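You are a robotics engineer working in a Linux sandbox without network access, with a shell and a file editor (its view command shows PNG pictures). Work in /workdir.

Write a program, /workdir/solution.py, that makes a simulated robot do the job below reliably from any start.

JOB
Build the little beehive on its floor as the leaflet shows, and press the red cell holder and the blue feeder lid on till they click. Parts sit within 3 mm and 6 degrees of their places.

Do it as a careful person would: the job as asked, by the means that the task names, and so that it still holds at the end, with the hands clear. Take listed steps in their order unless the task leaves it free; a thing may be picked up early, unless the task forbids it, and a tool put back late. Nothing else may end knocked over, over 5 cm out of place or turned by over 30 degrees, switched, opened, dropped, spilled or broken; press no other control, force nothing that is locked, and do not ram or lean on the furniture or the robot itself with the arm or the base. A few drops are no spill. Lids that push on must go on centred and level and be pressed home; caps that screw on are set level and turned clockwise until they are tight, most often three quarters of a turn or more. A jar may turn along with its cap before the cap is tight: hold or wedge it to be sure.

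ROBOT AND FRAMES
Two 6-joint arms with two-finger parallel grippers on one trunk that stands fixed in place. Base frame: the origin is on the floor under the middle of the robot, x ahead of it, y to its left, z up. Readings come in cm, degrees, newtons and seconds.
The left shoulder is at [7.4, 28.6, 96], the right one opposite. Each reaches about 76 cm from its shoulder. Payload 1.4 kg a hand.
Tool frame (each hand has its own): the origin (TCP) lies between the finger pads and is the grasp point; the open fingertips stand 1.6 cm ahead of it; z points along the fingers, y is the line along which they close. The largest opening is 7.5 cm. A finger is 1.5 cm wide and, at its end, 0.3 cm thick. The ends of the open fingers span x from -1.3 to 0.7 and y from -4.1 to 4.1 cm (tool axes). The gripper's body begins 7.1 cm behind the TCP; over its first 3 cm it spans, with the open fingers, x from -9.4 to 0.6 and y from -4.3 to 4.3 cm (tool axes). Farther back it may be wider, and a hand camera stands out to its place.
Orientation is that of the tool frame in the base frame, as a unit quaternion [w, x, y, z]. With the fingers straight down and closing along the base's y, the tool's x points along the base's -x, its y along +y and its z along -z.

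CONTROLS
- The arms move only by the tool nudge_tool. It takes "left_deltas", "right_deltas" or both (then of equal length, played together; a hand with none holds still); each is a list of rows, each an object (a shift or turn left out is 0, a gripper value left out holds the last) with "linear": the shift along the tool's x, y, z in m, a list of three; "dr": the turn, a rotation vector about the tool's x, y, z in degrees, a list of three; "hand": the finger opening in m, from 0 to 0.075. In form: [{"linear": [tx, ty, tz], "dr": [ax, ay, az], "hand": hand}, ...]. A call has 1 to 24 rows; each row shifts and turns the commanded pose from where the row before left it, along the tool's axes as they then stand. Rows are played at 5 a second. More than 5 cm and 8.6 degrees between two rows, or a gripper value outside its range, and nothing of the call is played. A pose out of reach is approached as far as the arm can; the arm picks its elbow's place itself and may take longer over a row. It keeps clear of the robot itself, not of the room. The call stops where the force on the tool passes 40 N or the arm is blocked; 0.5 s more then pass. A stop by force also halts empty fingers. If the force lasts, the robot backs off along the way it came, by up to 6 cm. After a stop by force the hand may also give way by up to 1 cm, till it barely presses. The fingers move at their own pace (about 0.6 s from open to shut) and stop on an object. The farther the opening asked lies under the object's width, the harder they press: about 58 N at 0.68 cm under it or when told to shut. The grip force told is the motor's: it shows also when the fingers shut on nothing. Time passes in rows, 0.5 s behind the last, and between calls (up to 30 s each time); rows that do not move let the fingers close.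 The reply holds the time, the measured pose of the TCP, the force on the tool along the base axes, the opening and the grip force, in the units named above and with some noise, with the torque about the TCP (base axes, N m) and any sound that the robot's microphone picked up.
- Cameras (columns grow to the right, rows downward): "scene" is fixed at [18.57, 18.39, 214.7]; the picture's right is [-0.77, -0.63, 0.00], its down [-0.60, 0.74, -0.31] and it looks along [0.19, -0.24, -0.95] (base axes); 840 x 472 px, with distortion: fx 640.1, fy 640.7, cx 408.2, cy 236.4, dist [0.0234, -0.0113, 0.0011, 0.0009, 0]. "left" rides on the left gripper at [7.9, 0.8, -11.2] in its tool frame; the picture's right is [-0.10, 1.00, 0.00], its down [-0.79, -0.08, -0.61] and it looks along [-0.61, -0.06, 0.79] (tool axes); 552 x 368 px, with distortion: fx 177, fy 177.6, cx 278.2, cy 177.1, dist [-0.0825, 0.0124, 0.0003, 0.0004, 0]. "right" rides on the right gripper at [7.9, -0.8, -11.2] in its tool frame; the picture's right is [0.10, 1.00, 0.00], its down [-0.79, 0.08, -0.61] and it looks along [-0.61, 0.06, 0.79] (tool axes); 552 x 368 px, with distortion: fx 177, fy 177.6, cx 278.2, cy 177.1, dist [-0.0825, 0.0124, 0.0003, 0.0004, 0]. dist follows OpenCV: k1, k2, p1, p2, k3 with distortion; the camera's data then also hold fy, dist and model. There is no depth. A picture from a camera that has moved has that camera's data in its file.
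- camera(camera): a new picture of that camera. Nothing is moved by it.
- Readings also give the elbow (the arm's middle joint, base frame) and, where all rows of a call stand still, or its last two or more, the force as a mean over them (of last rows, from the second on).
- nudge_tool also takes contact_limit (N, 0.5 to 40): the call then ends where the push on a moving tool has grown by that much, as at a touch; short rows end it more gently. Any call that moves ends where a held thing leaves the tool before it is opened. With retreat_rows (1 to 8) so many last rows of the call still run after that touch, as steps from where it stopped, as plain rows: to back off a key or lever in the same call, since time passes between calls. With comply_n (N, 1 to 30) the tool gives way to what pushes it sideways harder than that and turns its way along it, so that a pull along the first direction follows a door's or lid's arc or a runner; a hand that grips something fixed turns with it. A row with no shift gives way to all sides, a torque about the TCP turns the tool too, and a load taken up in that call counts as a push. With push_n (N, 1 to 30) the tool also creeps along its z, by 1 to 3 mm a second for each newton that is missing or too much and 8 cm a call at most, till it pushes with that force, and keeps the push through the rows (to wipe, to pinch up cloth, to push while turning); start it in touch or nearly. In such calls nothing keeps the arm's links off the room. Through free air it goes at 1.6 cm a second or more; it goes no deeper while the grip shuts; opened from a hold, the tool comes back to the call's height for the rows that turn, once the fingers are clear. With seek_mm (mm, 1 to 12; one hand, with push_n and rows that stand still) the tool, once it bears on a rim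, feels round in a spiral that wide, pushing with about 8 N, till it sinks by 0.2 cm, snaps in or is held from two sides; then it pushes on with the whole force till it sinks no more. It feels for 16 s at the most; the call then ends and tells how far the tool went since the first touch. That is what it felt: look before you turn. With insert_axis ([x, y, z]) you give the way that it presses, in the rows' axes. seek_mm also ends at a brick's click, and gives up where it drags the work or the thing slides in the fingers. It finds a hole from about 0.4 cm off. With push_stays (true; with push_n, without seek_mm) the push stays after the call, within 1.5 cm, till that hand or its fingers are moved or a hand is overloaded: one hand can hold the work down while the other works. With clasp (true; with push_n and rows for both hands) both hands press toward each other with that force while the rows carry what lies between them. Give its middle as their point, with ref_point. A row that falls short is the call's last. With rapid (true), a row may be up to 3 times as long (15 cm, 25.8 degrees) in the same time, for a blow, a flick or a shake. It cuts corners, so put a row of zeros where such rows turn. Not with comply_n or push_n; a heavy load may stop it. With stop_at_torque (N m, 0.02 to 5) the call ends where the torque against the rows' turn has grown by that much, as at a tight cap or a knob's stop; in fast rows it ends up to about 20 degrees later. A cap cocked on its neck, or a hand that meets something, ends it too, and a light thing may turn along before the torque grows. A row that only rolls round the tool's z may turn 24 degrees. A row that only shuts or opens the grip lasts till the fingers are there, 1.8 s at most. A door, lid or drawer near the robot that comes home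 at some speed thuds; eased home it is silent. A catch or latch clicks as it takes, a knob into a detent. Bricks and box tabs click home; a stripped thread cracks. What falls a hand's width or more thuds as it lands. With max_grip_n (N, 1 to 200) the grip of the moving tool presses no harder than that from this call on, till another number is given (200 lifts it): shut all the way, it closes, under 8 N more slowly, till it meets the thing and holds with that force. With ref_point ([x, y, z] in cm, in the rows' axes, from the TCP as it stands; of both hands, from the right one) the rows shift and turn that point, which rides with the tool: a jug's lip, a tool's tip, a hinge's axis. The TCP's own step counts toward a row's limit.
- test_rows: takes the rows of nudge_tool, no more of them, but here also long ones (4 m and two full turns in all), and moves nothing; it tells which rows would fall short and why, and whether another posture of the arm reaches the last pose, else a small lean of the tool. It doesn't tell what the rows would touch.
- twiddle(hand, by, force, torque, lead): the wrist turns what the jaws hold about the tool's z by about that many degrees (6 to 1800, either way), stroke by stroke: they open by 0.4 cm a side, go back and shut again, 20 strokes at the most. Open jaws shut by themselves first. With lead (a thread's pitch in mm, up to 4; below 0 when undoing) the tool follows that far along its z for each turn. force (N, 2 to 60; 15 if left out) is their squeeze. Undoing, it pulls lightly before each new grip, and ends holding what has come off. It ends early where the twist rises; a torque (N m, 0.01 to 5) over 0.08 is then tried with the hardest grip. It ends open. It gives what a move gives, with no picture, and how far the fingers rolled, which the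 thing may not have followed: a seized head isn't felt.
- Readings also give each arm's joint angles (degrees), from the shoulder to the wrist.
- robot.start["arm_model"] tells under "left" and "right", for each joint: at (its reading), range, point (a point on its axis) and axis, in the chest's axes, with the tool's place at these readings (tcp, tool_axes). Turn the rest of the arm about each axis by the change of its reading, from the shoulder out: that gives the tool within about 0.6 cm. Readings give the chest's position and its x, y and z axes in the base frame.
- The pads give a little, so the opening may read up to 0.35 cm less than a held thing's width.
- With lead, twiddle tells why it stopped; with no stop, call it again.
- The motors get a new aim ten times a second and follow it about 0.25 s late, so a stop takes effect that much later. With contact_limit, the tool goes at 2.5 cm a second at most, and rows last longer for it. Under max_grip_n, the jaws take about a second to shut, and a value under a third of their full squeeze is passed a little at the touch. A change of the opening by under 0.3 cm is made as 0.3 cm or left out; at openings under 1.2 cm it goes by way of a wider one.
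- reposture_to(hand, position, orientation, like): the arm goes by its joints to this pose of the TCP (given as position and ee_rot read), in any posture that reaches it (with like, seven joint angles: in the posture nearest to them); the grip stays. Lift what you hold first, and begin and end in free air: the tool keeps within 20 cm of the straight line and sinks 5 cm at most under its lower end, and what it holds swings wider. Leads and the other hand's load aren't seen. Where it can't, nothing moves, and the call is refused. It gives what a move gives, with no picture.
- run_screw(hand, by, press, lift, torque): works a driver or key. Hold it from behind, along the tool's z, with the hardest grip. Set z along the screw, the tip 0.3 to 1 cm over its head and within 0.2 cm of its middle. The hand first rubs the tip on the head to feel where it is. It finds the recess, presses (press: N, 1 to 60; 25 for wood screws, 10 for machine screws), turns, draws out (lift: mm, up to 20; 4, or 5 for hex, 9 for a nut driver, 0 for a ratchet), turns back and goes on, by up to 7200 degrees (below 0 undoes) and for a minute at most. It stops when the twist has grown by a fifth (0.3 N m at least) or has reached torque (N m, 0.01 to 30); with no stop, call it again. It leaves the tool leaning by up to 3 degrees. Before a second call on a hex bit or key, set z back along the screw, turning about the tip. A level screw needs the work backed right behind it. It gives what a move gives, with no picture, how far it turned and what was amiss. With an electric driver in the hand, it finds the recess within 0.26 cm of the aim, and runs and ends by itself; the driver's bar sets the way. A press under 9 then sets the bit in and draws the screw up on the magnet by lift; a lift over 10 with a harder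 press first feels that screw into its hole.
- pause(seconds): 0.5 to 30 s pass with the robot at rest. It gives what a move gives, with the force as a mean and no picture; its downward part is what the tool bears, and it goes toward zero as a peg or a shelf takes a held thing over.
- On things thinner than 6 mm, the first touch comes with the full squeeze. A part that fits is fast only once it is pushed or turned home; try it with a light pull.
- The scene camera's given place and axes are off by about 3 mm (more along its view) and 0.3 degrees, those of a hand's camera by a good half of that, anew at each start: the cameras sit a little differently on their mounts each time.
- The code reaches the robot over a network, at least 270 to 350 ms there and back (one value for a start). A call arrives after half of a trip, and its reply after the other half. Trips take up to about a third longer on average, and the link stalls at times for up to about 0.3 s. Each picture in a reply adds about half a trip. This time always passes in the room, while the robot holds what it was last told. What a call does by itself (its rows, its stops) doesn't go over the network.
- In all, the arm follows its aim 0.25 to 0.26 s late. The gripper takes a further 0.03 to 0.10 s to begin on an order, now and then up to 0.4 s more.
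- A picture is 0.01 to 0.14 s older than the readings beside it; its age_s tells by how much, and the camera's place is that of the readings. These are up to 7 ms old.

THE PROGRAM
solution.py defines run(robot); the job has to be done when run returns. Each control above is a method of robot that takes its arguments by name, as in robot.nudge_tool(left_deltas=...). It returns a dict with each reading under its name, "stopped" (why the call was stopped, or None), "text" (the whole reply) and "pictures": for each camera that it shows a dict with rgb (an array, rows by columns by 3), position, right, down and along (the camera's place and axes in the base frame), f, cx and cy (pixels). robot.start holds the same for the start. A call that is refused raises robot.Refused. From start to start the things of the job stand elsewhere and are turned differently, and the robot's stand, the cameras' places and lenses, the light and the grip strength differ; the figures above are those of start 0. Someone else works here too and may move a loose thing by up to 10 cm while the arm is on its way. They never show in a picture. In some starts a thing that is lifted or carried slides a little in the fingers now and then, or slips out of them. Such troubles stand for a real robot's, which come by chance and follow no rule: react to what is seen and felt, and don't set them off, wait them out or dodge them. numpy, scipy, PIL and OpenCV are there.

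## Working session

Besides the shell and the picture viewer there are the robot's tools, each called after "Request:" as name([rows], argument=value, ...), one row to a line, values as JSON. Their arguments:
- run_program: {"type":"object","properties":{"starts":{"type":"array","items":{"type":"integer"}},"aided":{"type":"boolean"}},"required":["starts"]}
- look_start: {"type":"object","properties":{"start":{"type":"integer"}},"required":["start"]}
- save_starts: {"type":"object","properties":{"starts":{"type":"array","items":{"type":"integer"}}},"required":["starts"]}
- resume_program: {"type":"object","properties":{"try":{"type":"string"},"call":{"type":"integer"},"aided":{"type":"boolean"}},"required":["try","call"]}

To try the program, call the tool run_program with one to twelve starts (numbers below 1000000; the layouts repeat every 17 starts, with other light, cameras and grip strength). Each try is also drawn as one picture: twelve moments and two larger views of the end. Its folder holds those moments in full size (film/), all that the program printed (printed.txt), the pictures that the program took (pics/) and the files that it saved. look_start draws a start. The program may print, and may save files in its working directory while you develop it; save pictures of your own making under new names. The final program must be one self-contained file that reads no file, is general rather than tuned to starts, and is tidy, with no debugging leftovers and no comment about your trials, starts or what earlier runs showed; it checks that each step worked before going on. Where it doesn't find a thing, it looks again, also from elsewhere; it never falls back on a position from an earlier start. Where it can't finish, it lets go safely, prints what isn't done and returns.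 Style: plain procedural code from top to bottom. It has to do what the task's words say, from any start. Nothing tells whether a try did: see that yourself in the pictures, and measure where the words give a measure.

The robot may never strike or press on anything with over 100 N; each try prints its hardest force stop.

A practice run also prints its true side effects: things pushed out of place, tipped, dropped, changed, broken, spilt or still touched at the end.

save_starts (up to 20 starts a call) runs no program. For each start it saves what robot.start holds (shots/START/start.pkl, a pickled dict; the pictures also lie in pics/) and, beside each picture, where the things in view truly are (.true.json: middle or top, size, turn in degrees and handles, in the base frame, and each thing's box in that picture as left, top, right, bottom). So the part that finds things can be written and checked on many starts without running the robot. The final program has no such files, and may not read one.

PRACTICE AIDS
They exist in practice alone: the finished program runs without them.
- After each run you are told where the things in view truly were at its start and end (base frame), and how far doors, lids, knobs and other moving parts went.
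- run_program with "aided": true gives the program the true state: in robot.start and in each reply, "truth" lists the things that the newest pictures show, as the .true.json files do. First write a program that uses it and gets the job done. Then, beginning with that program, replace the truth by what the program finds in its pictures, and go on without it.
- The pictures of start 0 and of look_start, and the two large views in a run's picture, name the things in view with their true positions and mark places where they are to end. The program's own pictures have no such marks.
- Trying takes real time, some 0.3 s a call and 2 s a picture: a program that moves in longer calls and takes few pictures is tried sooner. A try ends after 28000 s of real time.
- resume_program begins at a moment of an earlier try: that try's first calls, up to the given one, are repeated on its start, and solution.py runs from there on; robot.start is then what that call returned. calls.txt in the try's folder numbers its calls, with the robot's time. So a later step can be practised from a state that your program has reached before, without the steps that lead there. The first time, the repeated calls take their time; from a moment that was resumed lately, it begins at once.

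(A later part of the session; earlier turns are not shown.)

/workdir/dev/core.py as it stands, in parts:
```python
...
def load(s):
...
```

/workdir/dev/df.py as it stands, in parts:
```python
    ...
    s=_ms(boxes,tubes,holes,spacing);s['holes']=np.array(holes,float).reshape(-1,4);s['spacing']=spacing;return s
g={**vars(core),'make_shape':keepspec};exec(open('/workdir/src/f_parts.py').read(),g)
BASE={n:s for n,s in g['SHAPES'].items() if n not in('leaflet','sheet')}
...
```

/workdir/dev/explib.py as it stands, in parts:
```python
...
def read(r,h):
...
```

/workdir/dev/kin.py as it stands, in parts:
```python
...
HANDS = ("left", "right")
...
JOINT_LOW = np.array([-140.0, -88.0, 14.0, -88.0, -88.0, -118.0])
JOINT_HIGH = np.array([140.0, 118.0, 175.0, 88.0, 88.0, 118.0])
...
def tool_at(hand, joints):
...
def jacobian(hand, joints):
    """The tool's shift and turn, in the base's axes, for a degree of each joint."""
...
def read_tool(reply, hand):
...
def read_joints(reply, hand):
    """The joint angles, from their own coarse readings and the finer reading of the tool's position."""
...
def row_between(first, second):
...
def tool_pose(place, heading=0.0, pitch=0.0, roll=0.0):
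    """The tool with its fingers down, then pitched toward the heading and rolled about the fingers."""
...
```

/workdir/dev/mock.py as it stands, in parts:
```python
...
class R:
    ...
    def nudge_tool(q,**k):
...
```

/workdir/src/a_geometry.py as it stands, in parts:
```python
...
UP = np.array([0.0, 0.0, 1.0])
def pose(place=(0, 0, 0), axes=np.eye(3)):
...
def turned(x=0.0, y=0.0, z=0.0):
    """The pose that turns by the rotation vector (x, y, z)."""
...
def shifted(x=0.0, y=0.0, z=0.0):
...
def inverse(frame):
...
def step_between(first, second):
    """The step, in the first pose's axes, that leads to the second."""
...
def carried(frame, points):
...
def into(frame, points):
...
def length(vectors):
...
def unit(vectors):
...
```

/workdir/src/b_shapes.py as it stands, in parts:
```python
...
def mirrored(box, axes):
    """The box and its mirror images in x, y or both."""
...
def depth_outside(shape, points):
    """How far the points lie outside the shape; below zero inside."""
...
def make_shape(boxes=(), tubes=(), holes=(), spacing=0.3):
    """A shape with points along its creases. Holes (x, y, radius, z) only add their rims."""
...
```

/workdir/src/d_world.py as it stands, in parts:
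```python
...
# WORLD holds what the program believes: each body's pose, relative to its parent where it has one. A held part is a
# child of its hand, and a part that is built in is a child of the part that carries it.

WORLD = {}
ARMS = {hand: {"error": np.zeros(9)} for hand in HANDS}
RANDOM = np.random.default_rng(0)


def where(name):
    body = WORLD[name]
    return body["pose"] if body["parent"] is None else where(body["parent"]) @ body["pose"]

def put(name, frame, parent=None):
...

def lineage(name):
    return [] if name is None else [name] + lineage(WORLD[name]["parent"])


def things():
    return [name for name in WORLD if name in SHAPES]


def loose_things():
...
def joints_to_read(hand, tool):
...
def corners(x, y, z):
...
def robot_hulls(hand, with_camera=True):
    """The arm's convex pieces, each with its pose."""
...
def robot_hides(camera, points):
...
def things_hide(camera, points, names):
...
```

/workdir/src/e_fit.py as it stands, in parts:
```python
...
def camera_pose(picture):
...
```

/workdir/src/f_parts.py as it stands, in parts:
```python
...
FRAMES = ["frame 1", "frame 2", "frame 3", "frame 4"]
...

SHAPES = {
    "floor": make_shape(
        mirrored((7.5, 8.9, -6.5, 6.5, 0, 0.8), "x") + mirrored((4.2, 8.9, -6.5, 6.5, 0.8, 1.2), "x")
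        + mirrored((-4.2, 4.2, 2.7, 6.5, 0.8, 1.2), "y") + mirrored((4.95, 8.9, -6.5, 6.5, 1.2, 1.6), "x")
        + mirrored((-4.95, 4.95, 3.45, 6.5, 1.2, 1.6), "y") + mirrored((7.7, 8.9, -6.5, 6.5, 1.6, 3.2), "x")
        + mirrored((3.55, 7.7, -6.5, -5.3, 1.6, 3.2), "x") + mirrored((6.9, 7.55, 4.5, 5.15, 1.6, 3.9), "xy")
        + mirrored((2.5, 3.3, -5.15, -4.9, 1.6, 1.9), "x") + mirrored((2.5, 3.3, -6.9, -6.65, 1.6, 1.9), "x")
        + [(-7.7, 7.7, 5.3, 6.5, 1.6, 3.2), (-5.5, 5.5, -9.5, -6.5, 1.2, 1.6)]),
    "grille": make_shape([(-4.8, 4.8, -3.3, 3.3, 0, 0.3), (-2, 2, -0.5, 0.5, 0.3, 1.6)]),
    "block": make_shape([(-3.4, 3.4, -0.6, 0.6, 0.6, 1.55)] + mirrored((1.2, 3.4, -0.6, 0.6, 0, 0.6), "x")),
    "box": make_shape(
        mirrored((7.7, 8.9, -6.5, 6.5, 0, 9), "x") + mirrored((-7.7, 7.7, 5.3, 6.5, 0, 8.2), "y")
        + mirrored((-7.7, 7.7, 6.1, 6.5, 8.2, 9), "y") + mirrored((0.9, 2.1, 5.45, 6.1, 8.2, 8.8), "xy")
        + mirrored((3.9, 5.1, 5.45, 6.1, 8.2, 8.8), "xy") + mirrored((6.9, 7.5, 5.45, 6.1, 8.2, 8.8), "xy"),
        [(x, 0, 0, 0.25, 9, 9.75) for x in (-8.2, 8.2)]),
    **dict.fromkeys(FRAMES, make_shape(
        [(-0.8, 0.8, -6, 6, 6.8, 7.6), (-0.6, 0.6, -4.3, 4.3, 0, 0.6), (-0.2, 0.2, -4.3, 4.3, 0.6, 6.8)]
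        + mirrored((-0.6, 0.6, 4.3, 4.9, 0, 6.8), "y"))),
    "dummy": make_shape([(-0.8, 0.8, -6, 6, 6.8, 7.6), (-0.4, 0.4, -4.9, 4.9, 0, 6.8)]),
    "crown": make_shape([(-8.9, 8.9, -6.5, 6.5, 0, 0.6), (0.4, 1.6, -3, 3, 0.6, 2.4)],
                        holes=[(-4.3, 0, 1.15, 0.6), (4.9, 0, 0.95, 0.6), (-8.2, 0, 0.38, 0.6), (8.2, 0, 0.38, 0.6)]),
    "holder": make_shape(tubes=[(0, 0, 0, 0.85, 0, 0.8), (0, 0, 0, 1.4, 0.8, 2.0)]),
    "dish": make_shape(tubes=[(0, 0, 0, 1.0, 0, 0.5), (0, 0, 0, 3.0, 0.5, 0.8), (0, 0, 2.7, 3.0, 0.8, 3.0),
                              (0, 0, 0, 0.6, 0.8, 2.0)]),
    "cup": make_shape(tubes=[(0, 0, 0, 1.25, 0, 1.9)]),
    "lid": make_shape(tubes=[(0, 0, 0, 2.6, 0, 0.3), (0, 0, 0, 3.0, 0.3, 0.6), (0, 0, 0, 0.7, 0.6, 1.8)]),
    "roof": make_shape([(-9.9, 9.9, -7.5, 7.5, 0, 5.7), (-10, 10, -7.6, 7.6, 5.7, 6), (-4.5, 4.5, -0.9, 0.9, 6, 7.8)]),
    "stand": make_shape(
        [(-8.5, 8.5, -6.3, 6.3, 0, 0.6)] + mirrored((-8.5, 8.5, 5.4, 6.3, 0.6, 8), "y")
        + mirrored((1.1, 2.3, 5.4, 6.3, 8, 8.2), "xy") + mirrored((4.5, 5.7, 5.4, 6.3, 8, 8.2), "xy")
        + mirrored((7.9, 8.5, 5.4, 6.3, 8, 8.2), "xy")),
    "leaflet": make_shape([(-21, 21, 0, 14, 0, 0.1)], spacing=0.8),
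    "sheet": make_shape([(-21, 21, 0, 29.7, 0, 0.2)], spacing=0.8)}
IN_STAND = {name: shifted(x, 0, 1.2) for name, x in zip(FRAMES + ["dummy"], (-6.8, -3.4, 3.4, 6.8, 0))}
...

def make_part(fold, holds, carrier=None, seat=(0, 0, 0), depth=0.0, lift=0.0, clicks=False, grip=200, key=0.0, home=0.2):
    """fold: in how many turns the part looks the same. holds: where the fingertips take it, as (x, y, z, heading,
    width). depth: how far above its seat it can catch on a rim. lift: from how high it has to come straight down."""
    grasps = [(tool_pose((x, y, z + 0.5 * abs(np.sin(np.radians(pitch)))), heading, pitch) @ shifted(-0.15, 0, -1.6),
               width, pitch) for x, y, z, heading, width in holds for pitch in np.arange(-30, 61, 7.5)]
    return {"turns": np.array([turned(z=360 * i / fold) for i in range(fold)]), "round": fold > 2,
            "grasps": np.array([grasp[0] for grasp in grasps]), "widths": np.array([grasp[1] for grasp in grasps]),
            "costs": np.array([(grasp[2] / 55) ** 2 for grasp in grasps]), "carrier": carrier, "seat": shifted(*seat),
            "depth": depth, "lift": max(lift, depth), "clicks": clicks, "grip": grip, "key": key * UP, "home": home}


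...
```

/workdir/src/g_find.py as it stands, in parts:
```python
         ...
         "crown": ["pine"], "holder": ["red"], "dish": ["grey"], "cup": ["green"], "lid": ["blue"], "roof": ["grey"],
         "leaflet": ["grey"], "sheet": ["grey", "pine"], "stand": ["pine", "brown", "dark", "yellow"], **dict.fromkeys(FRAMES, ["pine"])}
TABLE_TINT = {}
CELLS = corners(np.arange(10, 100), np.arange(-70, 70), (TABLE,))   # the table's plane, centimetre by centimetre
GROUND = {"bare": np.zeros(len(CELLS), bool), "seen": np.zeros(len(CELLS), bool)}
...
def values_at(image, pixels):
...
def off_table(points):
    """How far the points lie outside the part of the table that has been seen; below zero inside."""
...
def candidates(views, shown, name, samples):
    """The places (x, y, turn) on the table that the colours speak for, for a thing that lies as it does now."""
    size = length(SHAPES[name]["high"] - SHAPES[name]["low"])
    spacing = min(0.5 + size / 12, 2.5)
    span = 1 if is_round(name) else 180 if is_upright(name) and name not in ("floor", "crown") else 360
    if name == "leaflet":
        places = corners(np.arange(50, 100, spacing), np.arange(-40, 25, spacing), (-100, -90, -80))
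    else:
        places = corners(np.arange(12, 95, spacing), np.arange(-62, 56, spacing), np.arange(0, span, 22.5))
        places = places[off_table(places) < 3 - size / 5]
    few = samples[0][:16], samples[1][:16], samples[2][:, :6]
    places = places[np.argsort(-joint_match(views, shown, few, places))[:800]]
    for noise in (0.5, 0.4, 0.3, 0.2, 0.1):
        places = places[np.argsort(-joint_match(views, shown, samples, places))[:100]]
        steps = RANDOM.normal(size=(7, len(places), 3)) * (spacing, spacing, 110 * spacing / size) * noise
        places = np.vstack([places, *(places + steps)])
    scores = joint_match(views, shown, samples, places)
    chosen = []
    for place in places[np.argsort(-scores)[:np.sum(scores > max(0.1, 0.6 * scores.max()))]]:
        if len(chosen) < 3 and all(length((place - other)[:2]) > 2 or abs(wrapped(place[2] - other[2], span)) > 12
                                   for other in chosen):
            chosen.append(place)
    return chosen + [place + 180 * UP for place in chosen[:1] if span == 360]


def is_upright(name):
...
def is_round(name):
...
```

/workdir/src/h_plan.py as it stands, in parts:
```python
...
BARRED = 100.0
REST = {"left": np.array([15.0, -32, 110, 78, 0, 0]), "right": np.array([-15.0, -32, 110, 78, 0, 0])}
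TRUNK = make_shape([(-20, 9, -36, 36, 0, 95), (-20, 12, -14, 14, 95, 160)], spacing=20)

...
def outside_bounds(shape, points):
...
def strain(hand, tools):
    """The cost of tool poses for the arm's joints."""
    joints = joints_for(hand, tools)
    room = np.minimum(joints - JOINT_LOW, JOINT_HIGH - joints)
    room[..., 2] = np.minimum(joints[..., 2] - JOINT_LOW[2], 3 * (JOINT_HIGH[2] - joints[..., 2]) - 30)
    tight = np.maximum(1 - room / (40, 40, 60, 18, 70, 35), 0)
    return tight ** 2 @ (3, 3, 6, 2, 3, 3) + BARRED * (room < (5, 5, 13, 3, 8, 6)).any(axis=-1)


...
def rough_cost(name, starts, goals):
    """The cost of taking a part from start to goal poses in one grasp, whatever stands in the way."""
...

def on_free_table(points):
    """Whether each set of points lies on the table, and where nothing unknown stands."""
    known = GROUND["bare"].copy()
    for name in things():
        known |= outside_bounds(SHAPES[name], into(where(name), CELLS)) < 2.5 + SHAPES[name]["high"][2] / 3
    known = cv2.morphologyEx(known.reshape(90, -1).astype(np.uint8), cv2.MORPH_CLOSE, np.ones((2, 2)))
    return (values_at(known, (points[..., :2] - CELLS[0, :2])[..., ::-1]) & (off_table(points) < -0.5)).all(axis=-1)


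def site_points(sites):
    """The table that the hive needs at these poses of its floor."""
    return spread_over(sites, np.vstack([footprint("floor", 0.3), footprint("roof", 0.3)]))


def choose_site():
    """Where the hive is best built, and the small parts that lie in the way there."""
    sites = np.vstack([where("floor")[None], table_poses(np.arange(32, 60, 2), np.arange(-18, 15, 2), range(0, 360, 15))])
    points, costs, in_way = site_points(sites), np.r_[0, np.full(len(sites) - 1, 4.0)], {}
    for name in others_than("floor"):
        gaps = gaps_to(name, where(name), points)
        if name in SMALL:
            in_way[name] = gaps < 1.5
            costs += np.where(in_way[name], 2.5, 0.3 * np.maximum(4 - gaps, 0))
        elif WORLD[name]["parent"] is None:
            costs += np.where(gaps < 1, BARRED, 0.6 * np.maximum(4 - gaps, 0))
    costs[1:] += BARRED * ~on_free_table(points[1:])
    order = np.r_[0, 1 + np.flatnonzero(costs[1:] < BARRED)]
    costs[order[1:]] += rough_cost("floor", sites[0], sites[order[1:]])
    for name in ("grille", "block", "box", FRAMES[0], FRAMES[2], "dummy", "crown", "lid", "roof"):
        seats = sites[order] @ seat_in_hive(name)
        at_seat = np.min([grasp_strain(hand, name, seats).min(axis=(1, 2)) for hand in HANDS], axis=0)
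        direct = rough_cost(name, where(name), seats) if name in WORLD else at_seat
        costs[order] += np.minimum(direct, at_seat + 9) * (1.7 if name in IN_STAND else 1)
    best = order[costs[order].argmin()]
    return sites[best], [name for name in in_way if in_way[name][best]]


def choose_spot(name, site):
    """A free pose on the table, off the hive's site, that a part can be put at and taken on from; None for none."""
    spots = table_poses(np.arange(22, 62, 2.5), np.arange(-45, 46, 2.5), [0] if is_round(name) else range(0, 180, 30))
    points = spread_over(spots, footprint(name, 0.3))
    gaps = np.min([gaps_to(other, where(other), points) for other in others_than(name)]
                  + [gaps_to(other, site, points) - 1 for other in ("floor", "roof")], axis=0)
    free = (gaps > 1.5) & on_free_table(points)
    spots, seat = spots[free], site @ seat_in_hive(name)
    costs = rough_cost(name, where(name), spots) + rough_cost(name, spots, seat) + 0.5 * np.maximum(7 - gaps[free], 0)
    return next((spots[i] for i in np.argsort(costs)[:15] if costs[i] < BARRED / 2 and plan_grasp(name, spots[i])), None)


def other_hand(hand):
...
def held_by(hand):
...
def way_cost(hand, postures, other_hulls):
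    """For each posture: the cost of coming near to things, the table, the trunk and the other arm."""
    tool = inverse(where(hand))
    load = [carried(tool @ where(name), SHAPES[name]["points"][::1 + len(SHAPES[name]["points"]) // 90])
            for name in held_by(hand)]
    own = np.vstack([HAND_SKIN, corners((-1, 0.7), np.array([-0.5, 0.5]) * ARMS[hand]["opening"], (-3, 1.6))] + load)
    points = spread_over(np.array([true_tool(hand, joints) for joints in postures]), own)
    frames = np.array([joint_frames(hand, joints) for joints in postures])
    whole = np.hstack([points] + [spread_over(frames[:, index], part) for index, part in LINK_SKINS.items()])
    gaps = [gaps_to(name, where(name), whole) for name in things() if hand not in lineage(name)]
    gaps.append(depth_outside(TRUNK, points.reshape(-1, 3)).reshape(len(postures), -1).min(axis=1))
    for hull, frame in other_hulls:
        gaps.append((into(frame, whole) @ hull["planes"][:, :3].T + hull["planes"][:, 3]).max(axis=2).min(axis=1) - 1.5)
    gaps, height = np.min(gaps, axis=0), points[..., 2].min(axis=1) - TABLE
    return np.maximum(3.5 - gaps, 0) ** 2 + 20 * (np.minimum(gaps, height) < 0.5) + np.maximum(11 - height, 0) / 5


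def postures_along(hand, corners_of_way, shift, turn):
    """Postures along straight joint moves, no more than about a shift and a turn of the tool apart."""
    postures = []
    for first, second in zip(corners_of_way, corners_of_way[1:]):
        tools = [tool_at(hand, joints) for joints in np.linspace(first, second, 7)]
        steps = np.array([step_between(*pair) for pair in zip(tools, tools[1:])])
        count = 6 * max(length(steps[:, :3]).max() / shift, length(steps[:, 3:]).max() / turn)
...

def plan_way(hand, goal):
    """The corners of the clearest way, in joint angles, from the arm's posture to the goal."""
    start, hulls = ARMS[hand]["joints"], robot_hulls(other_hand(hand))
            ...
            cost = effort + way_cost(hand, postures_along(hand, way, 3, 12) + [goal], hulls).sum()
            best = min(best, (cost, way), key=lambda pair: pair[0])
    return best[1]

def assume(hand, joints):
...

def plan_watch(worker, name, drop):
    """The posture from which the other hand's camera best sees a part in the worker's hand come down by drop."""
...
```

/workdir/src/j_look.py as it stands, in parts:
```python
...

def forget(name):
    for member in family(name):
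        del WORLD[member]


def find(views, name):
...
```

View /workdir/start0/pics/000_scene.png

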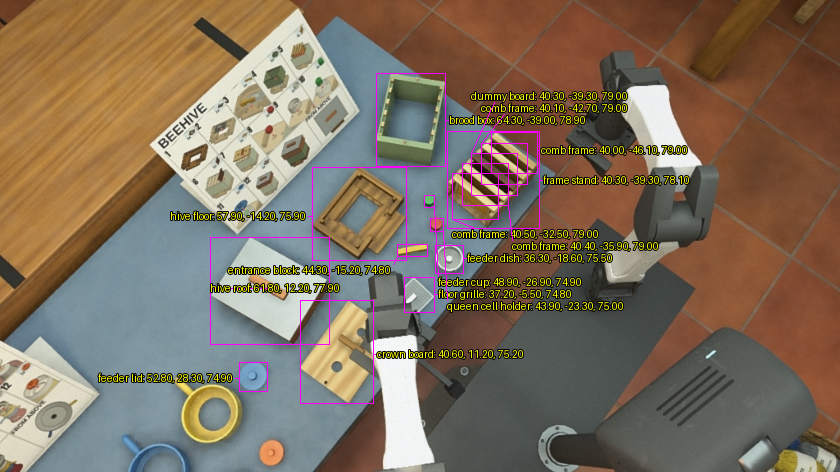

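```bash
cd /workdir; python - <<'EOF'
import re
s=open('src/f_parts.py').read()
a=s.index('SHAPES = {'); b=s.index('    "leaflet": make_shape')
s=s[:a]+'''SHAPES = {
    "floor": make_shape(
        mirrored((7.7, 8.9, 5.3, 6.5, 0, 0.4), "xy") + mirrored((4.2, 8.9, -6.5, 6.5, 0.4, 0.8), "x")
        + mirrored((-4.2, 4.2, 2.7, 6.5, 0.4, 0.8), "y") + mirrored((4.95, 8.9, -6.5, 6.5, 0.8, 1.4), "x")
        + mirrored((-4.95, 4.95, 3.45, 6.5, 0.8, 1.4), "y") + mirrored((7.5, 8.9, -6.5, 6.5, 1.4, 3.0), "x")
        + mirrored((3.55, 7.5, -6.5, -5.5, 1.4, 3.0), "x") + mirrored((6.75, 7.35, 4.75, 5.35, 1.4, 3.9), "xy")
        + mirrored((2.6, 3.4, -5.25, -5.0, 1.4, 1.7), "x") + mirrored((2.6, 3.4, -6.9, -6.65, 1.4, 1.7), "x")
        + [(-7.5, 7.5, 5.5, 6.5, 1.4, 3.0), (-5.5, 5.5, -9.5, -6.5, 1.0, 1.4)]),
    "grille": make_shape([(-4.8, 4.8, -3.3, 3.3, 0, 0.4), (-2, 2, -0.55, 0.55, 0.4, 1.6)]),
    "block": make_shape([(-3.4, 3.4, -0.6, 0.6, 0.7, 1.55)] + mirrored((1.07, 3.4, -0.6, 0.6, 0, 0.7), "x")),
    "box": make_shape(
        mirrored((7.5, 8.9, -6.5, 6.5, 0, 9), "x") + mirrored((-7.5, 7.5, 5.5, 6.5, 0, 8), "y")
        + mirrored((-7.5, 7.5, 6.1, 6.5, 8, 9), "y") + mirrored((0.9, 2.1, 5.5, 6.1, 8, 9), "xy")
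        + mirrored((3.9, 5.1, 5.5, 6.1, 8, 9), "xy") + mirrored((6.9, 7.5, 5.5, 6.1, 8, 9), "xy"),
        [(x, 0, 0, 0.25, 9, 9.75) for x in (-8.2, 8.2)]),
    **dict.fromkeys(FRAMES, make_shape(
        [(-0.8, 0.8, -6, 6, 6.7, 7.6), (-0.6, 0.6, -4.4, 4.4, 0, 0.65), (-0.3, 0.3, -4.4, 4.4, 0.65, 6.7)]
        + mirrored((-0.6, 0.6, 4.4, 5, 0, 6.7), "y"))),
    "dummy": make_shape([(-0.8, 0.8, -6, 6, 6.7, 7.6), (-0.5, 0.5, -5, 5, 0, 6.7)]),
    "crown": make_shape([(-8.9, 8.9, -6.5, 6.5, 0, 0.8), (0.6, 1.9, -3.1, 3.1, 0.8, 2.4)],
                        holes=[(-4.2, 0, 1.14, 0.8), (4.8, 0, 0.94, 0.8), (-8.2, 0, 0.35, 0.8), (8.2, 0, 0.35, 0.8)]),
    "holder": make_shape(tubes=[(0, 0, 0, 0.78, 0, 0.75), (0, 0, 0, 1.4, 0.75, 2.0)]),
    "dish": make_shape(tubes=[(0, 0, 0, 1.0, 0, 0.6), (0, 0, 0, 3.0, 0.6, 0.9), (0, 0, 2.67, 3.0, 0.9, 3.0),
                              (0, 0, 0, 0.65, 0.9, 2.3)]),
    "cup": make_shape(tubes=[(0, 0, 0, 1.25, 0, 1.9)]),
    "lid": make_shape(tubes=[(0, 0, 0, 2.6, 0, 0.4), (0, 0, 0, 3.0, 0.4, 0.67), (0, 0, 0, 0.85, 0.67, 1.8)]),
    "roof": make_shape([(-9.8, 9.8, -7.4, 7.4, 0, 5.9), (-10, 10, -7.6, 7.6, 5.9, 6.05),
                        (-4.45, 4.45, -0.9, 0.9, 6.05, 7.8)]),
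    "stand": make_shape(
        [(-8.5, 8.5, -6.3, 6.3, 0, 0.6)] + mirrored((-8.5, 8.5, 5.4, 6.3, 0.6, 7.9), "y")
        + mirrored((1.1, 2.3, 5.4, 6.3, 7.9, 8.2), "xy") + mirrored((4.5, 5.7, 5.4, 6.3, 7.9, 8.2), "xy")
        + mirrored((7.9, 8.5, 5.4, 6.3, 7.9, 8.2), "xy")),
'''+s[b:]
a=s.index('def make_part')
s=s[:a]+'''def make_part(fold, holds, carrier=None, seat=(0, 0, 0), rims=(0.0,), lift=0.0, key=0.0, clicks=False):
    """fold: in how many turns the part looks the same. holds: where the fingertips take it, as (x, y, z, heading,
    width). rims: at what heights above its seat it can catch. lift: from how high it has to come straight down.
    key: the height, in the part, of what has to fit."""
    grasps = [(tool_pose((x, y, z + 0.5 * abs(np.sin(np.radians(pitch)))), heading, pitch) @ shifted(-0.15, 0, -1.6),
               width, ((pitch - 10) / 20 if clicks else pitch / 55) ** 2)
              for x, y, z, heading, width in holds for pitch in np.arange(-30, 61, 7.5)]
    return {"turns": np.array([turned(z=360 * i / fold) for i in range(fold)]), "round": fold > 2,
            **{column: np.array(values) for column, values in zip(("grasps", "widths", "costs"), zip(*grasps))},
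            "carrier": carrier, "seat": shifted(*seat), "rims": rims, "lift": max(lift, *rims), "key": key * UP,
            "clicks": clicks}


PARTS = {
    "floor": make_part(1, [(x, -0.4, 1.75, heading, 1.4) for x in (-8.2, 8.2) for heading in (-90, 90)]
                       + [(0, 6, 1.75, heading, 1.0) for heading in (0, 180)]),
    "grille": make_part(2, [(0, 0, 0.65, 0, 1.1)], "floor", (0, 0, 0.8), (0.6,), 3.1),
    "block": make_part(2, [(0, 0, 0.4, 0, 1.2)], "floor", (0, -5.95, 1.4), (1.6, 0.3)),
    "box": make_part(2, [(side * 8.2, 0, 6.8, 90, 1.4) for side in (-1, 1)]
                     + [(0, side * 6, 6.3, 0, 1.0) for side in (-1, 1)], "floor", (0, 0, 3), (0.9,)),
    **{name: make_part(2, [(0, 0, 6.65, 90, 1.6)], "box", (x, 0, 1.3), (1.0,), 8.3, key=6.7)
       for name, x in zip(FRAMES + ["dummy"], (-6, -3, 0, 3, 6))},
    "crown": make_part(1, [(1.25, 0, 1.05, heading, 1.3) for heading in (-90, 90)], "box", (0, 0, 9), (0.75,)),
    "holder": make_part(24, [(0, 0, 1.05, 0, 2.8)], "crown", (4.8, 0, 0.05), (0.75,), 2.4, clicks=True),
    "dish": make_part(24, [(0, 0, 1.3, 0, 6.0)], "crown", (-4.2, 0, 0.2), (0.6,), 2.2),
    "cup": make_part(24, [(0, 0, 0.7, 0, 2.5)], "dish", (0, 0, 0.9), (1.4,), 2.1),
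    "lid": make_part(24, [(0, 0, 0.9, 0, 1.7)], "dish", (0, 0, 2.6), (0.4,), clicks=True),
    "roof": make_part(2, [(0, 0, 6.4, 0, 1.8)], "crown", (0, 0, -1.0), (1.8,), 5.6)}
BUILT = []


def seat_in_hive(name):
    part = PARTS[name]
    return part["seat"] if part["carrier"] is None else seat_in_hive(part["carrier"]) @ part["seat"]


def seat_of(name):
    return where(PARTS[name]["carrier"]) @ PARTS[name]["seat"]
'''
open('src/f_parts.py','w').write(s)

s=open('src/d_world.py').read()
s=s.replace('''# child of its hand, and a part that is built in is a child of the part that carries it.

WORLD = {}
''','''# child of its hand, a part that is built in is a child of the part that carries it, and a thing that has yet to be
# found is a child of "nowhere".

WORLD = {"nowhere": {"parent": None, "pose": np.eye(4)}}
''')
s=s.replace('''    return [name for name in WORLD if name in SHAPES]
''','''    return [name for name in WORLD if name in SHAPES and "nowhere" not in lineage(name)]
''')
s=s.replace('''def lineage(name):''','''def forget(name):
    put(name, where(name), "nowhere")


def lineage(name):''')
s=s.replace('''RANDOM = np.random.default_rng(0)
''','''RANDOM = np.random.default_rng(0)


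class Trouble(Exception):
    """A step has not worked."""
''')
open('src/d_world.py','w').write(s)

s=open('src/g_find.py').read()
s=s.replace('''"leaflet": ["grey"], "sheet": ["grey", "pine"], "stand": ["pine", "brown", "dark", "yellow"], **dict.fromkeys(FRAMES, ["pine"])}''',
'''"leaflet": ["grey"], "sheet": ["grey", "pine"], "stand": ["pine", "brown", "dark", "yellow"],
         **dict.fromkeys(FRAMES, ["pine", "yellow", "brown"])}''')
s=s.replace('''span = 1 if is_round(name) else 180 if is_upright(name) and name not in ("floor", "crown") else 360''',
'''span = 1 if is_round(name) else 180 if is_upright(name) and name not in ("floor", "crown", "stand") else 360''')
open('src/g_find.py','w').write(s)

s=open('src/h_plan.py').read()
s=s.replace('''TRUNK = make_shape''','''SHUNNED = {hand: [] for hand in HANDS}      # postures that the arm has failed to reach
TRUNK = make_shape''')
s=s.replace('''3 * (JOINT_HIGH[2] - joints[..., 2]) - 30)
    tight = np.maximum(1 - room / (40, 40, 60, 18, 70, 35), 0)
    return tight ** 2 @ (3, 3, 6, 2, 3, 3) + BARRED * (room < (5, 5, 13, 3, 8, 6)).any(axis=-1)''','''3 * (140 - joints[..., 2]))
    tight = np.maximum(1 - room / (40, 40, 60, 18, 70, 35), 0)
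    shunned = sum(20 * np.maximum(1 - length(joints - posture) / 30, 0) for posture in SHUNNED[hand])
    return tight ** 2 @ (3, 3, 6, 2, 3, 3) + shunned + BARRED * (room < (5, 5, 13, 3, 8, 6)).any(axis=-1)''')
a=s.index('def on_free_table'); b=s.index('def site_points')
s=s[:a]+'''def table_cost(points, room):
    """The cost of each set of points for lying off the table, or with less than this room from anything unknown."""
    known = GROUND["bare"].copy()
    for name in things():
        known |= outside_bounds(SHAPES[name], into(where(name), CELLS)) < 2.5 + SHAPES[name]["high"][2] / 3
    known = cv2.morphologyEx(known.reshape(90, -1).astype(np.uint8), cv2.MORPH_CLOSE, np.ones((2, 2)))
    clear = cv2.morphologyEx(known | (off_table(CELLS) > -1.5).reshape(90, -1), cv2.MORPH_CLOSE, np.ones((3, 3)))
    cells = (points[..., :2] - CELLS[0, :2])[..., ::-1]
    gaps = values_at(cv2.distanceTransform(clear, cv2.DIST_L2, 5), cells).min(axis=-1)
    free = (values_at(known, cells) & (off_table(points) < -0.5)).all(axis=-1)
    return BARRED * ~free + 15 * np.maximum(1 - gaps / room, 0) ** 2


'''+s[b:]
s=s.replace('costs[1:] += BARRED * ~on_free_table(points[1:])','costs[1:] += table_cost(points[1:], 8)')
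s=s.replace('if name in WORLD else at_seat','if name in things() else at_seat')
s=s.replace('''    free = (gaps > 1.5) & on_free_table(points)
    spots, seat = spots[free], site @ seat_in_hive(name)
    costs = rough_cost(name, where(name), spots) + rough_cost(name, spots, seat) + 0.5 * np.maximum(7 - gaps[free], 0)
''','''    costs = table_cost(points, 16) + np.where(gaps > 1.5, 0.5 * np.maximum(7 - gaps, 0), BARRED)
    spots, costs, seat = spots[costs < BARRED], costs[costs < BARRED], site @ seat_in_hive(name)
    costs += rough_cost(name, where(name), spots) + np.minimum(rough_cost(name, spots, seat), BARRED / 3)
''')
s=s.replace('gaps.append(depth_outside(TRUNK, points.reshape(-1, 3))','gaps.append(depth_outside(TRUNK, whole.reshape(-1, 3))')
s=s.replace('''    """The corners of the clearest way, in joint angles, from the arm's posture to the goal."""''','''    """The cost and the corners, in joint angles, of the clearest way from the arm's posture to the goal."""''')
s=s.replace('''            best = min(best, (cost, way), key=lambda pair: pair[0])
    return best[1]''','''            best = min(best, (cost, way), key=lambda pair: pair[0])
    return best''')
a=s.index('def plan_watch')
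s=s[:a]+'''def is_in_way(other, goal):
    """Whether the way of one arm to a posture would be clearer with the other arm parked."""
    hand, now = other_hand(other), ARMS[other]["joints"]
    cost = plan_way(hand, goal)[0]
    if cost < 1 or np.abs(now - REST[other]).max() < 5:
        return False
    assume(other, REST[other])
    cost -= plan_way(hand, goal)[0]
    assume(other, now)
    return cost > 1


def plan_watch(worker, name, drop):
    """The posture from which the other hand's camera best sees a part in the worker's hand come down by drop."""
    hand, now = other_hand(worker), {side: ARMS[side]["joints"] for side in HANDS}
    hulls, eye = robot_hulls(worker), where(hand + " camera")
    assume(worker, joints_to_read(worker, shifted(z=-drop) @ where(worker)))
    hulls += robot_hulls(worker)
    low, high = np.maximum(SHAPES[name]["low"], (-99, -99, PARTS[name]["key"][2])), SHAPES[name]["high"]
    points = carried(where(name), corners(*np.linspace(low, np.minimum(high, (99, 99, low[2] + 2.5)), 4).T))
    target, best_range = points.mean(axis=0), 19 + 0.35 * length(high - low)
    options = corners(np.arange(-180, 180, 15), (25, 40, 55, 70), (-80, -40, 0, 40, 80))
    sights = np.tile([tool_pose(target, *option) for option in options], (4, 1, 1))
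    ranges = np.repeat(best_range + np.array([0, 4, 9, 16]), len(options))
    tools = sights @ turned(y=6) @ shifted(*-WORLD[hand + " camera"]["pose"][:3, 3])
    tools[:, :3, 3] -= ranges[:, None] * sights[:, :3, 2]
    tools, ranges = np.vstack([tools, where(hand)[None]]), np.r_[ranges, length(target - eye[:3, 3])]
    lines = np.vstack([sights[:, :3, 2], unit(target - eye[:3, 3])])
    alike = lines @ unit(target - where(worker + " camera")[:3, 3])
    costs = strain(hand, tools) / 2 + np.abs(ranges - best_range) / 4 + 4 * alike ** 2 + 6 * (lines[:, 2] + 0.65) ** 2
    costs[-1] += -0.8 if lines[-1] @ eye[:3, 2] > 0.7 else BARRED
    best = np.inf, REST[hand]
    for index in np.argsort(costs)[:150]:
        if costs[index] < min(best[0], BARRED / 2):
            joints = joints_to_read(hand, tools[index])
            assume(hand, joints)
            hidden = robot_hides(hand + " camera", points) | things_hide(hand + " camera", points, loose_things())
            cost = costs[index] + 8 * hidden.mean() + 3 * way_cost(hand, [joints], hulls)[0]
            best = min(best, (cost, joints), key=lambda pair: pair[0])
    for side in HANDS:
        assume(side, now[side])
    return best[1]
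'''
open('src/h_plan.py','w').write(s)
EOF
cat > src/i_move.py <<'EOF'


# ------------------------------------------------------------------------------------------------------------- moving
# A joint's command has to lead its reading by a steady sag and, while it turns, by the slack of its friction. Both are
# learnt on the way. A joint that breaks loose goes some least way, so a smaller change needs a run-up.

SAG = np.array([0.0, -0.27, 0.0, -0.2, 0.0, 0.05])
SLACK = np.array([0.35, 1.22, 0.78, 0.6, 0.65, 0.6])
LEAST_CHANGE = np.array([0.25, 0.5, 0.45, 0.35, 0.35, 0.35])
RUN_UP = np.array([0.7, 1.1, 1.1, 1.0, 1.0, 1.0])
STIFFNESS = np.array([80.0, 80.0, 80.0, 10.0, 10.0, 10.0])      # N m per radian
JOINT_SETS = np.array(list(itertools.product((0, 1), repeat=6)))
SHOULDER = np.eye(6)[1]
TCP = np.zeros(3)
HEARD = []


def take_readings(reply):
    HEARD.extend(sound for sound in ("click", "thud") if sound in reply["text"])
    for hand in HANDS:
        ARMS[hand]["opening"] = reply[hand + "_opening"]
        assume(hand, read_joints(reply, hand))


def wake_arms(robot):
    """Takes the first readings, and sets the cameras where they are said to be."""
    pictures = robot.start["pictures"]
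    take_readings(robot.start)
    put("scene camera", camera_pose(pictures["scene"]))
    for hand in HANDS:
        ARMS[hand].update(command=ARMS[hand]["joints"], sag=SAG, slack=SLACK, seen_at=None, width=0.0,
                          doubt=np.array([np.diag([0.2, slack / 4]) ** 2 for slack in SLACK]))
        put(hand + " camera", where(hand) @ inverse(read_tool(robot.start, hand)) @ camera_pose(pictures[hand]), hand)


def doubt_sag(hand, degrees):
    ARMS[hand]["doubt"][:, 0, 0] += degrees ** 2


def learn_lead(hand, way, shortfall):
    """A Kalman step for each joint's sag and slack, from how far it fell short of its aim when turning that way."""
    arm, rates = ARMS[hand], np.c_[np.abs(way), way]
    spread = np.einsum("jab,jb->ja", arm["doubt"], rates)
    gain = spread / (np.sum(spread * rates, axis=1) + 0.1 ** 2)[:, None]
    arm["sag"] = np.clip(arm["sag"] + gain[:, 0] * np.clip(shortfall, -0.8, 0.8), -3, 3)
    arm["slack"] = np.clip(arm["slack"] + gain[:, 1] * np.clip(shortfall, -0.4, 0.4), SLACK / 3, SLACK * 2.5)
    arm["doubt"] += np.diag([0.05, 0.015]) ** 2 - gain[:, :, None] * spread[:, None]


def rows_through(hand, commands):
    tools = [tool_at(hand, joints) for joints in [ARMS[hand]["command"], *commands]]
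    return [row_between(*pair) for pair in zip(tools, tools[1:])]


def postures_along(hand, corners_of_way, shift, turn):
    """Postures along straight joint moves, no more than about a shift and a turn of the tool apart."""
    postures = []
    for first, second in zip(corners_of_way, corners_of_way[1:]):
        tools = [tool_at(hand, joints) for joints in np.linspace(first, second, 7)]
        steps = np.array([step_between(*pair) for pair in zip(tools, tools[1:])])
        count = 6 * max(length(steps[:, :3]).max() / shift, length(steps[:, 3:]).max() / turn)
        postures += list(np.linspace(first, second, max(1, int(np.ceil(count))) + 1)[1:])
    return postures


def stay_put(robot, hand, reply):
    """Makes the place where the arm has got to its command again."""
    ARMS[hand].update(command=ARMS[hand]["joints"], sag=SAG)
    doubt_sag(hand, 0.3)
    take_readings(robot.reposture_to(hand=hand, position=reply[hand + "_position"], orientation=reply[hand + "_ee_rot"],
                                     like=reply[hand + "_joint angles"]))


def play(robot, hand, commands, opening=None):
    """Plays joint commands as rows, and makes sure that the arm got through and still has what it held."""
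    arm = ARMS[hand]
    commands = postures_along(hand, [arm["command"], *commands], 4.6, 8.0)
    rows = rows_through(hand, commands)
    if opening is not None:
        rows[0]["hand"] = min(opening, 7.5) / 100
    for first in range(0, len(rows), 24):
        reply = robot.nudge_tool(**{hand + "_deltas": rows[first:first + 24]})
        take_readings(reply)
        arm["command"] = commands[first:first + 24][-1]
        hindered = reply["stopped"] or "out of reach" in reply["text"]
        if hindered:
            stay_put(robot, hand, reply)
        if held_by(hand) and arm["opening"] < arm["width"] / 3:
            name = held_by(hand)[0]
            forget(name)
            raise Trouble(f"the {name} slipped out of the fingers")
        if hindered:
            raise Trouble(f"the {hand} arm was hindered")
    return reply


def set_grip(robot, hand, opening):
    play(robot, hand, [ARMS[hand]["command"]] * 3, opening)
    doubt_sag(hand, 0.3)


def travel(robot, hand, goal, opening=None):
    """Takes the arm briskly to a posture, clear of everything."""
    arm, goal = ARMS[hand], np.clip(goal, JOINT_LOW + (2, 2, 10, 2, 2, 2), JOINT_HIGH - 2)
    if np.abs(goal - arm["joints"]).max() < 3 and (opening is None or abs(opening - arm["opening"]) < 0.3):
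        return
    way = plan_way(hand, goal)[1]
    last = next((corner for corner in way[::-1] if np.abs(goal - corner).max() > 1), way[0])
    end = goal + arm["sag"] + arm["slack"] * np.clip((goal - last) / 3, -0.6, 0.6)
    fine = postures_along(hand, [arm["command"], *way[1:-1], end], 0.75, 1.45)
    steps = sorted({0, 2, *range(6, len(fine), 5), *(len(fine) - back for back in (1, 2, 4))} & set(range(len(fine))))
    commands = [fine[step] for step in steps] + [end, goal + arm["sag"]]
    trial = robot.test_rows(**{hand + "_deltas": rows_through(hand, commands[::-1 - len(commands) // 24][::-1])})
    if hand + " hand would fall short" in trial:
        SHUNNED[hand].append(goal)
        raise Trouble(f"the {hand} arm can't get there")
    reply = play(robot, hand, commands, opening)
    doubt_sag(hand, 0.2)
    if np.abs(goal - arm["joints"]).max() > 3.5:
        stay_put(robot, hand, reply)


def park(robot, hand):
    travel(robot, hand, REST[hand])


def go_to(robot, hand, tool, opening=None):
    """Takes the tool briskly to a pose; the other arm makes way first where it has to."""
    goal = joints_to_read(hand, tool)
    if is_in_way(other_hand(hand), goal):
        park(robot, other_hand(hand))
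    travel(robot, hand, goal, opening)


def creep(robot, hand, change, free=True, run_up=False):
    """Turns the joints slowly by change and leaves them slack. In free air it learns their sag and slack."""
    arm, way = ARMS[hand], np.sign(change)
    if run_up:
        way[1:3] = np.where(change[1:3] > -RUN_UP[1:3], np.abs(way[1:3]), -1)
    aim = arm["joints"] + change
    end = np.clip(aim + arm["sag"] + way * arm["slack"], JOINT_LOW + (0, 0, 6, 0, 0, 0), JOINT_HIGH)
    if run_up:
        ramp = [end - share * way * (RUN_UP + 2 * arm["slack"]) for share in (1, 1, 0.75, 0.5, 0.25, 0)]
    else:
        count = max(2, len(postures_along(hand, [arm["joints"], aim], 0.6, 1.8)))
        ramp = list(np.linspace(end - change - 0.1 * way * arm["slack"], end, count + 1))
    play(robot, hand, ramp + [end, end, aim + arm["sag"]])
    if free:
        learn_lead(hand, way, aim - arm["joints"])


def point_rates(hand, point):
    """The jacobian for a point in the tool's axes."""
    rates = jacobian(hand, ARMS[hand]["joints"])
    rates[:3] += np.cross(np.radians(rates[3:].T), where(hand)[:3, :3] @ point).T
    return rates


def best_change(rates, wanted, least):
    """The change that does most of what the wanted one does, by these weighed rates. Each joint that turns adds its
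    own error, and one that would turn by under its least change is unsure."""
    miss, used = rates @ wanted, rates.T * JOINT_SETS[:, :, None]
    changes = np.linalg.solve(used @ used.transpose(0, 2, 1) + 0.01 * np.eye(6), (used @ miss)[..., None])[..., 0]
    errors = np.where(np.abs(changes) < least, least, 0.07) * JOINT_SETS * length(rates.T)
    best = np.argmin(length(np.hstack([changes @ rates.T - miss, errors])))
    return changes[best] * JOINT_SETS[best]


def steer(robot, hand, goal, point=TCP, twist=0.4, free=True):
    """One slow step toward a tool pose, judged at a point in the tool's axes. twist: the turn that hardly matters."""
    rates = point_rates(hand, point) / np.array([0.06, 0.06, 0.1, 0.7, 0.7, twist])[:, None]
    change = best_change(rates, joints_to_read(hand, goal) - ARMS[hand]["joints"], LEAST_CHANGE)
    if change.any():
        creep(robot, hand, change, free)


def glide(robot, hand, goal, point=TCP, twist=0.4, within=0.25):
    """Moves the hand slowly, and straight up or down, to a tool pose."""
    def miss():
        return carried(goal, point) - carried(where(hand), point)

    for _ in range(int(abs(miss()[2]) / 3.2) + 3):
        rise = miss()[2]
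        steer(robot, hand, shifted(z=rise / np.ceil(abs(rise) / 3.5 + 1e-6) - rise) @ goal, point, twist)
        if length(miss()) < within:
            return
    if length(miss()) > within + 0.4:
        raise Trouble(f"the {hand} hand is blocked")


def lift(robot, hand, height, gently=True):
    """Raises the hand straight up, as far as the arm reaches."""
    start = where(hand)
    rises = [1.0] * gently + list(np.linspace(gently, height, int(np.ceil((height - gently) / 3.5)) + 1)[1:])
    for rise in rises:
        if rise == rises[0] or strain(hand, shifted(z=rise) @ start) < BARRED:
            steer(robot, hand, shifted(z=rise) @ start, free=rise > 1)


def sink(robot, hand, goal, point=TCP, twist=0.4):
    """Lowers the hand along the upright line through the goal till it bears on something or is well under the goal."""
    step = 0.7
    while step < 1.5 and where(hand)[2, 3] > goal[2, 3] - 0.4:
        height = where(hand)[2, 3]
        steer(robot, hand, shifted(z=height - step - goal[2, 3]) @ goal, point, twist, free=False)
        if height - where(hand)[2, 3] < 0.35:
            step += 0.5 if where(hand)[2, 3] > goal[2, 3] + 0.2 else 1


def bear_down(robot, hand, force):
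    """Sets the arm to press straight down with about this force, in newtons, from where it stands."""
    arm = ARMS[hand]
    lead = -np.degrees(np.degrees(jacobian(hand, arm["joints"])[2]) / 100 * force / STIFFNESS)
    end = arm["joints"] + arm["sag"] + lead
    return play(robot, hand, postures_along(hand, [arm["command"], end], 0.8, 2) + [end])
EOF
python - <<'EOF'
s=open('/workdir/src/h_plan.py').read()
a=s.index('def postures_along'); b=s.index('def plan_way')
t=open('/workdir/src/i_move.py').read()
c=t.index('def postures_along'); d=t.index('def stay_put')
s=s[:a]+t[c:d]+s[b:]; t=t[:c]+t[d:]
open('/workdir/src/h_plan.py','w').write(s);open('/workdir/src/i_move.py','w').write(t)
EOF
grep -n "text" runs/009_start3/trace.txt | head -3; python - <<'EOF'
import pickle,glob
L=pickle.load(open(glob.glob('/workdir/runs/011_start3/fr.pkl')[0],'rb'))
print(L[5][2]['text'])
st=pickle.load(open('/workdir/shots/0/start.pkl','rb'));print(st['text'][:300]);print('click' in st['text'], 'thud' in st['text'],list(st))
EOF
```

```text
t: 16.4
left_position: [41.98, 23.91, 93.94]
left_ee_rot: [0.096, 0.171, 0.981, -0.01]
left_contact_force: [-0.1, -1.2, 1.6]
left_mean force: [0.14, -0.59, 1.03]
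left_wrist_torque: [0.05, 0.05, 0.03]
left_opening: 7.51
left_grasp_force: 0.0
left_joint angles: [10.2, 20.1, 0.0, 89.1, 59.8, 88.9, -9.4]
left_elbow: [16.9, 27.99, 120.8]
right_position: [48.12, -17.99, 94.21]
right_ee_rot: [0.22, -0.215, 0.95, 0.052]
right_contact_force: [0.3, -1.0, 1.3]
right_mean force: [0.17, -0.36, 1.26]
right_wrist_torque: [0.01, 0.05, 0.03]
right_opening: 7.51
right_grasp_force: 0.0
right_joint angles: [15.0, 22.7, 0.0, 87.1, 44.5, 85.2, -9.4]
right_elbow: [17.8, -26.79, 120.41]
left joints allow a turn about the tool's z of: [110.0, -130.0]
right joints allow a turn about the tool's z of: [130.0, -110.0]
chest position: [0.01, 0.01, 95.99]
chest axes: [[1.0, 0.0, 0.0], [0.0, 1.0, 0.0], [0.0, 0.0, 1.0]]
t: 0.0
left_position: [26.38, 6.22, 96.27]
left_ee_rot: [0.0, 0.006, 1.0, -0.006]
left_contact_force: [0.0, 0.0, 0.8]
left_wrist_torque: [-0.06, 0.04, -0.03]
left_opening: 7.51
left_grasp_force: 0.0
left_joint angles: [43.6, 15.3, 0.0, 91.2, 73.1, 89.5, 42.9]
left_elbow: [12.52, 23.82, 121.5]
right_
False False ['stopped', 'text', 't', 'left_position', 'left_ee_rot', 'left_contact_force', 'left_wrist_torque', 'left_opening', 'left_grasp_force', 'left_joint angles', 'left_elbow', 'right_position', 'right_ee_rot', 'right_contact_force', 'right_wrist_torque', 'right_opening', 'right_grasp_force', 'right_joint angles', 'right_elbow', 'chest position', 'chest axes', 'pictures', 'arm_model']
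```

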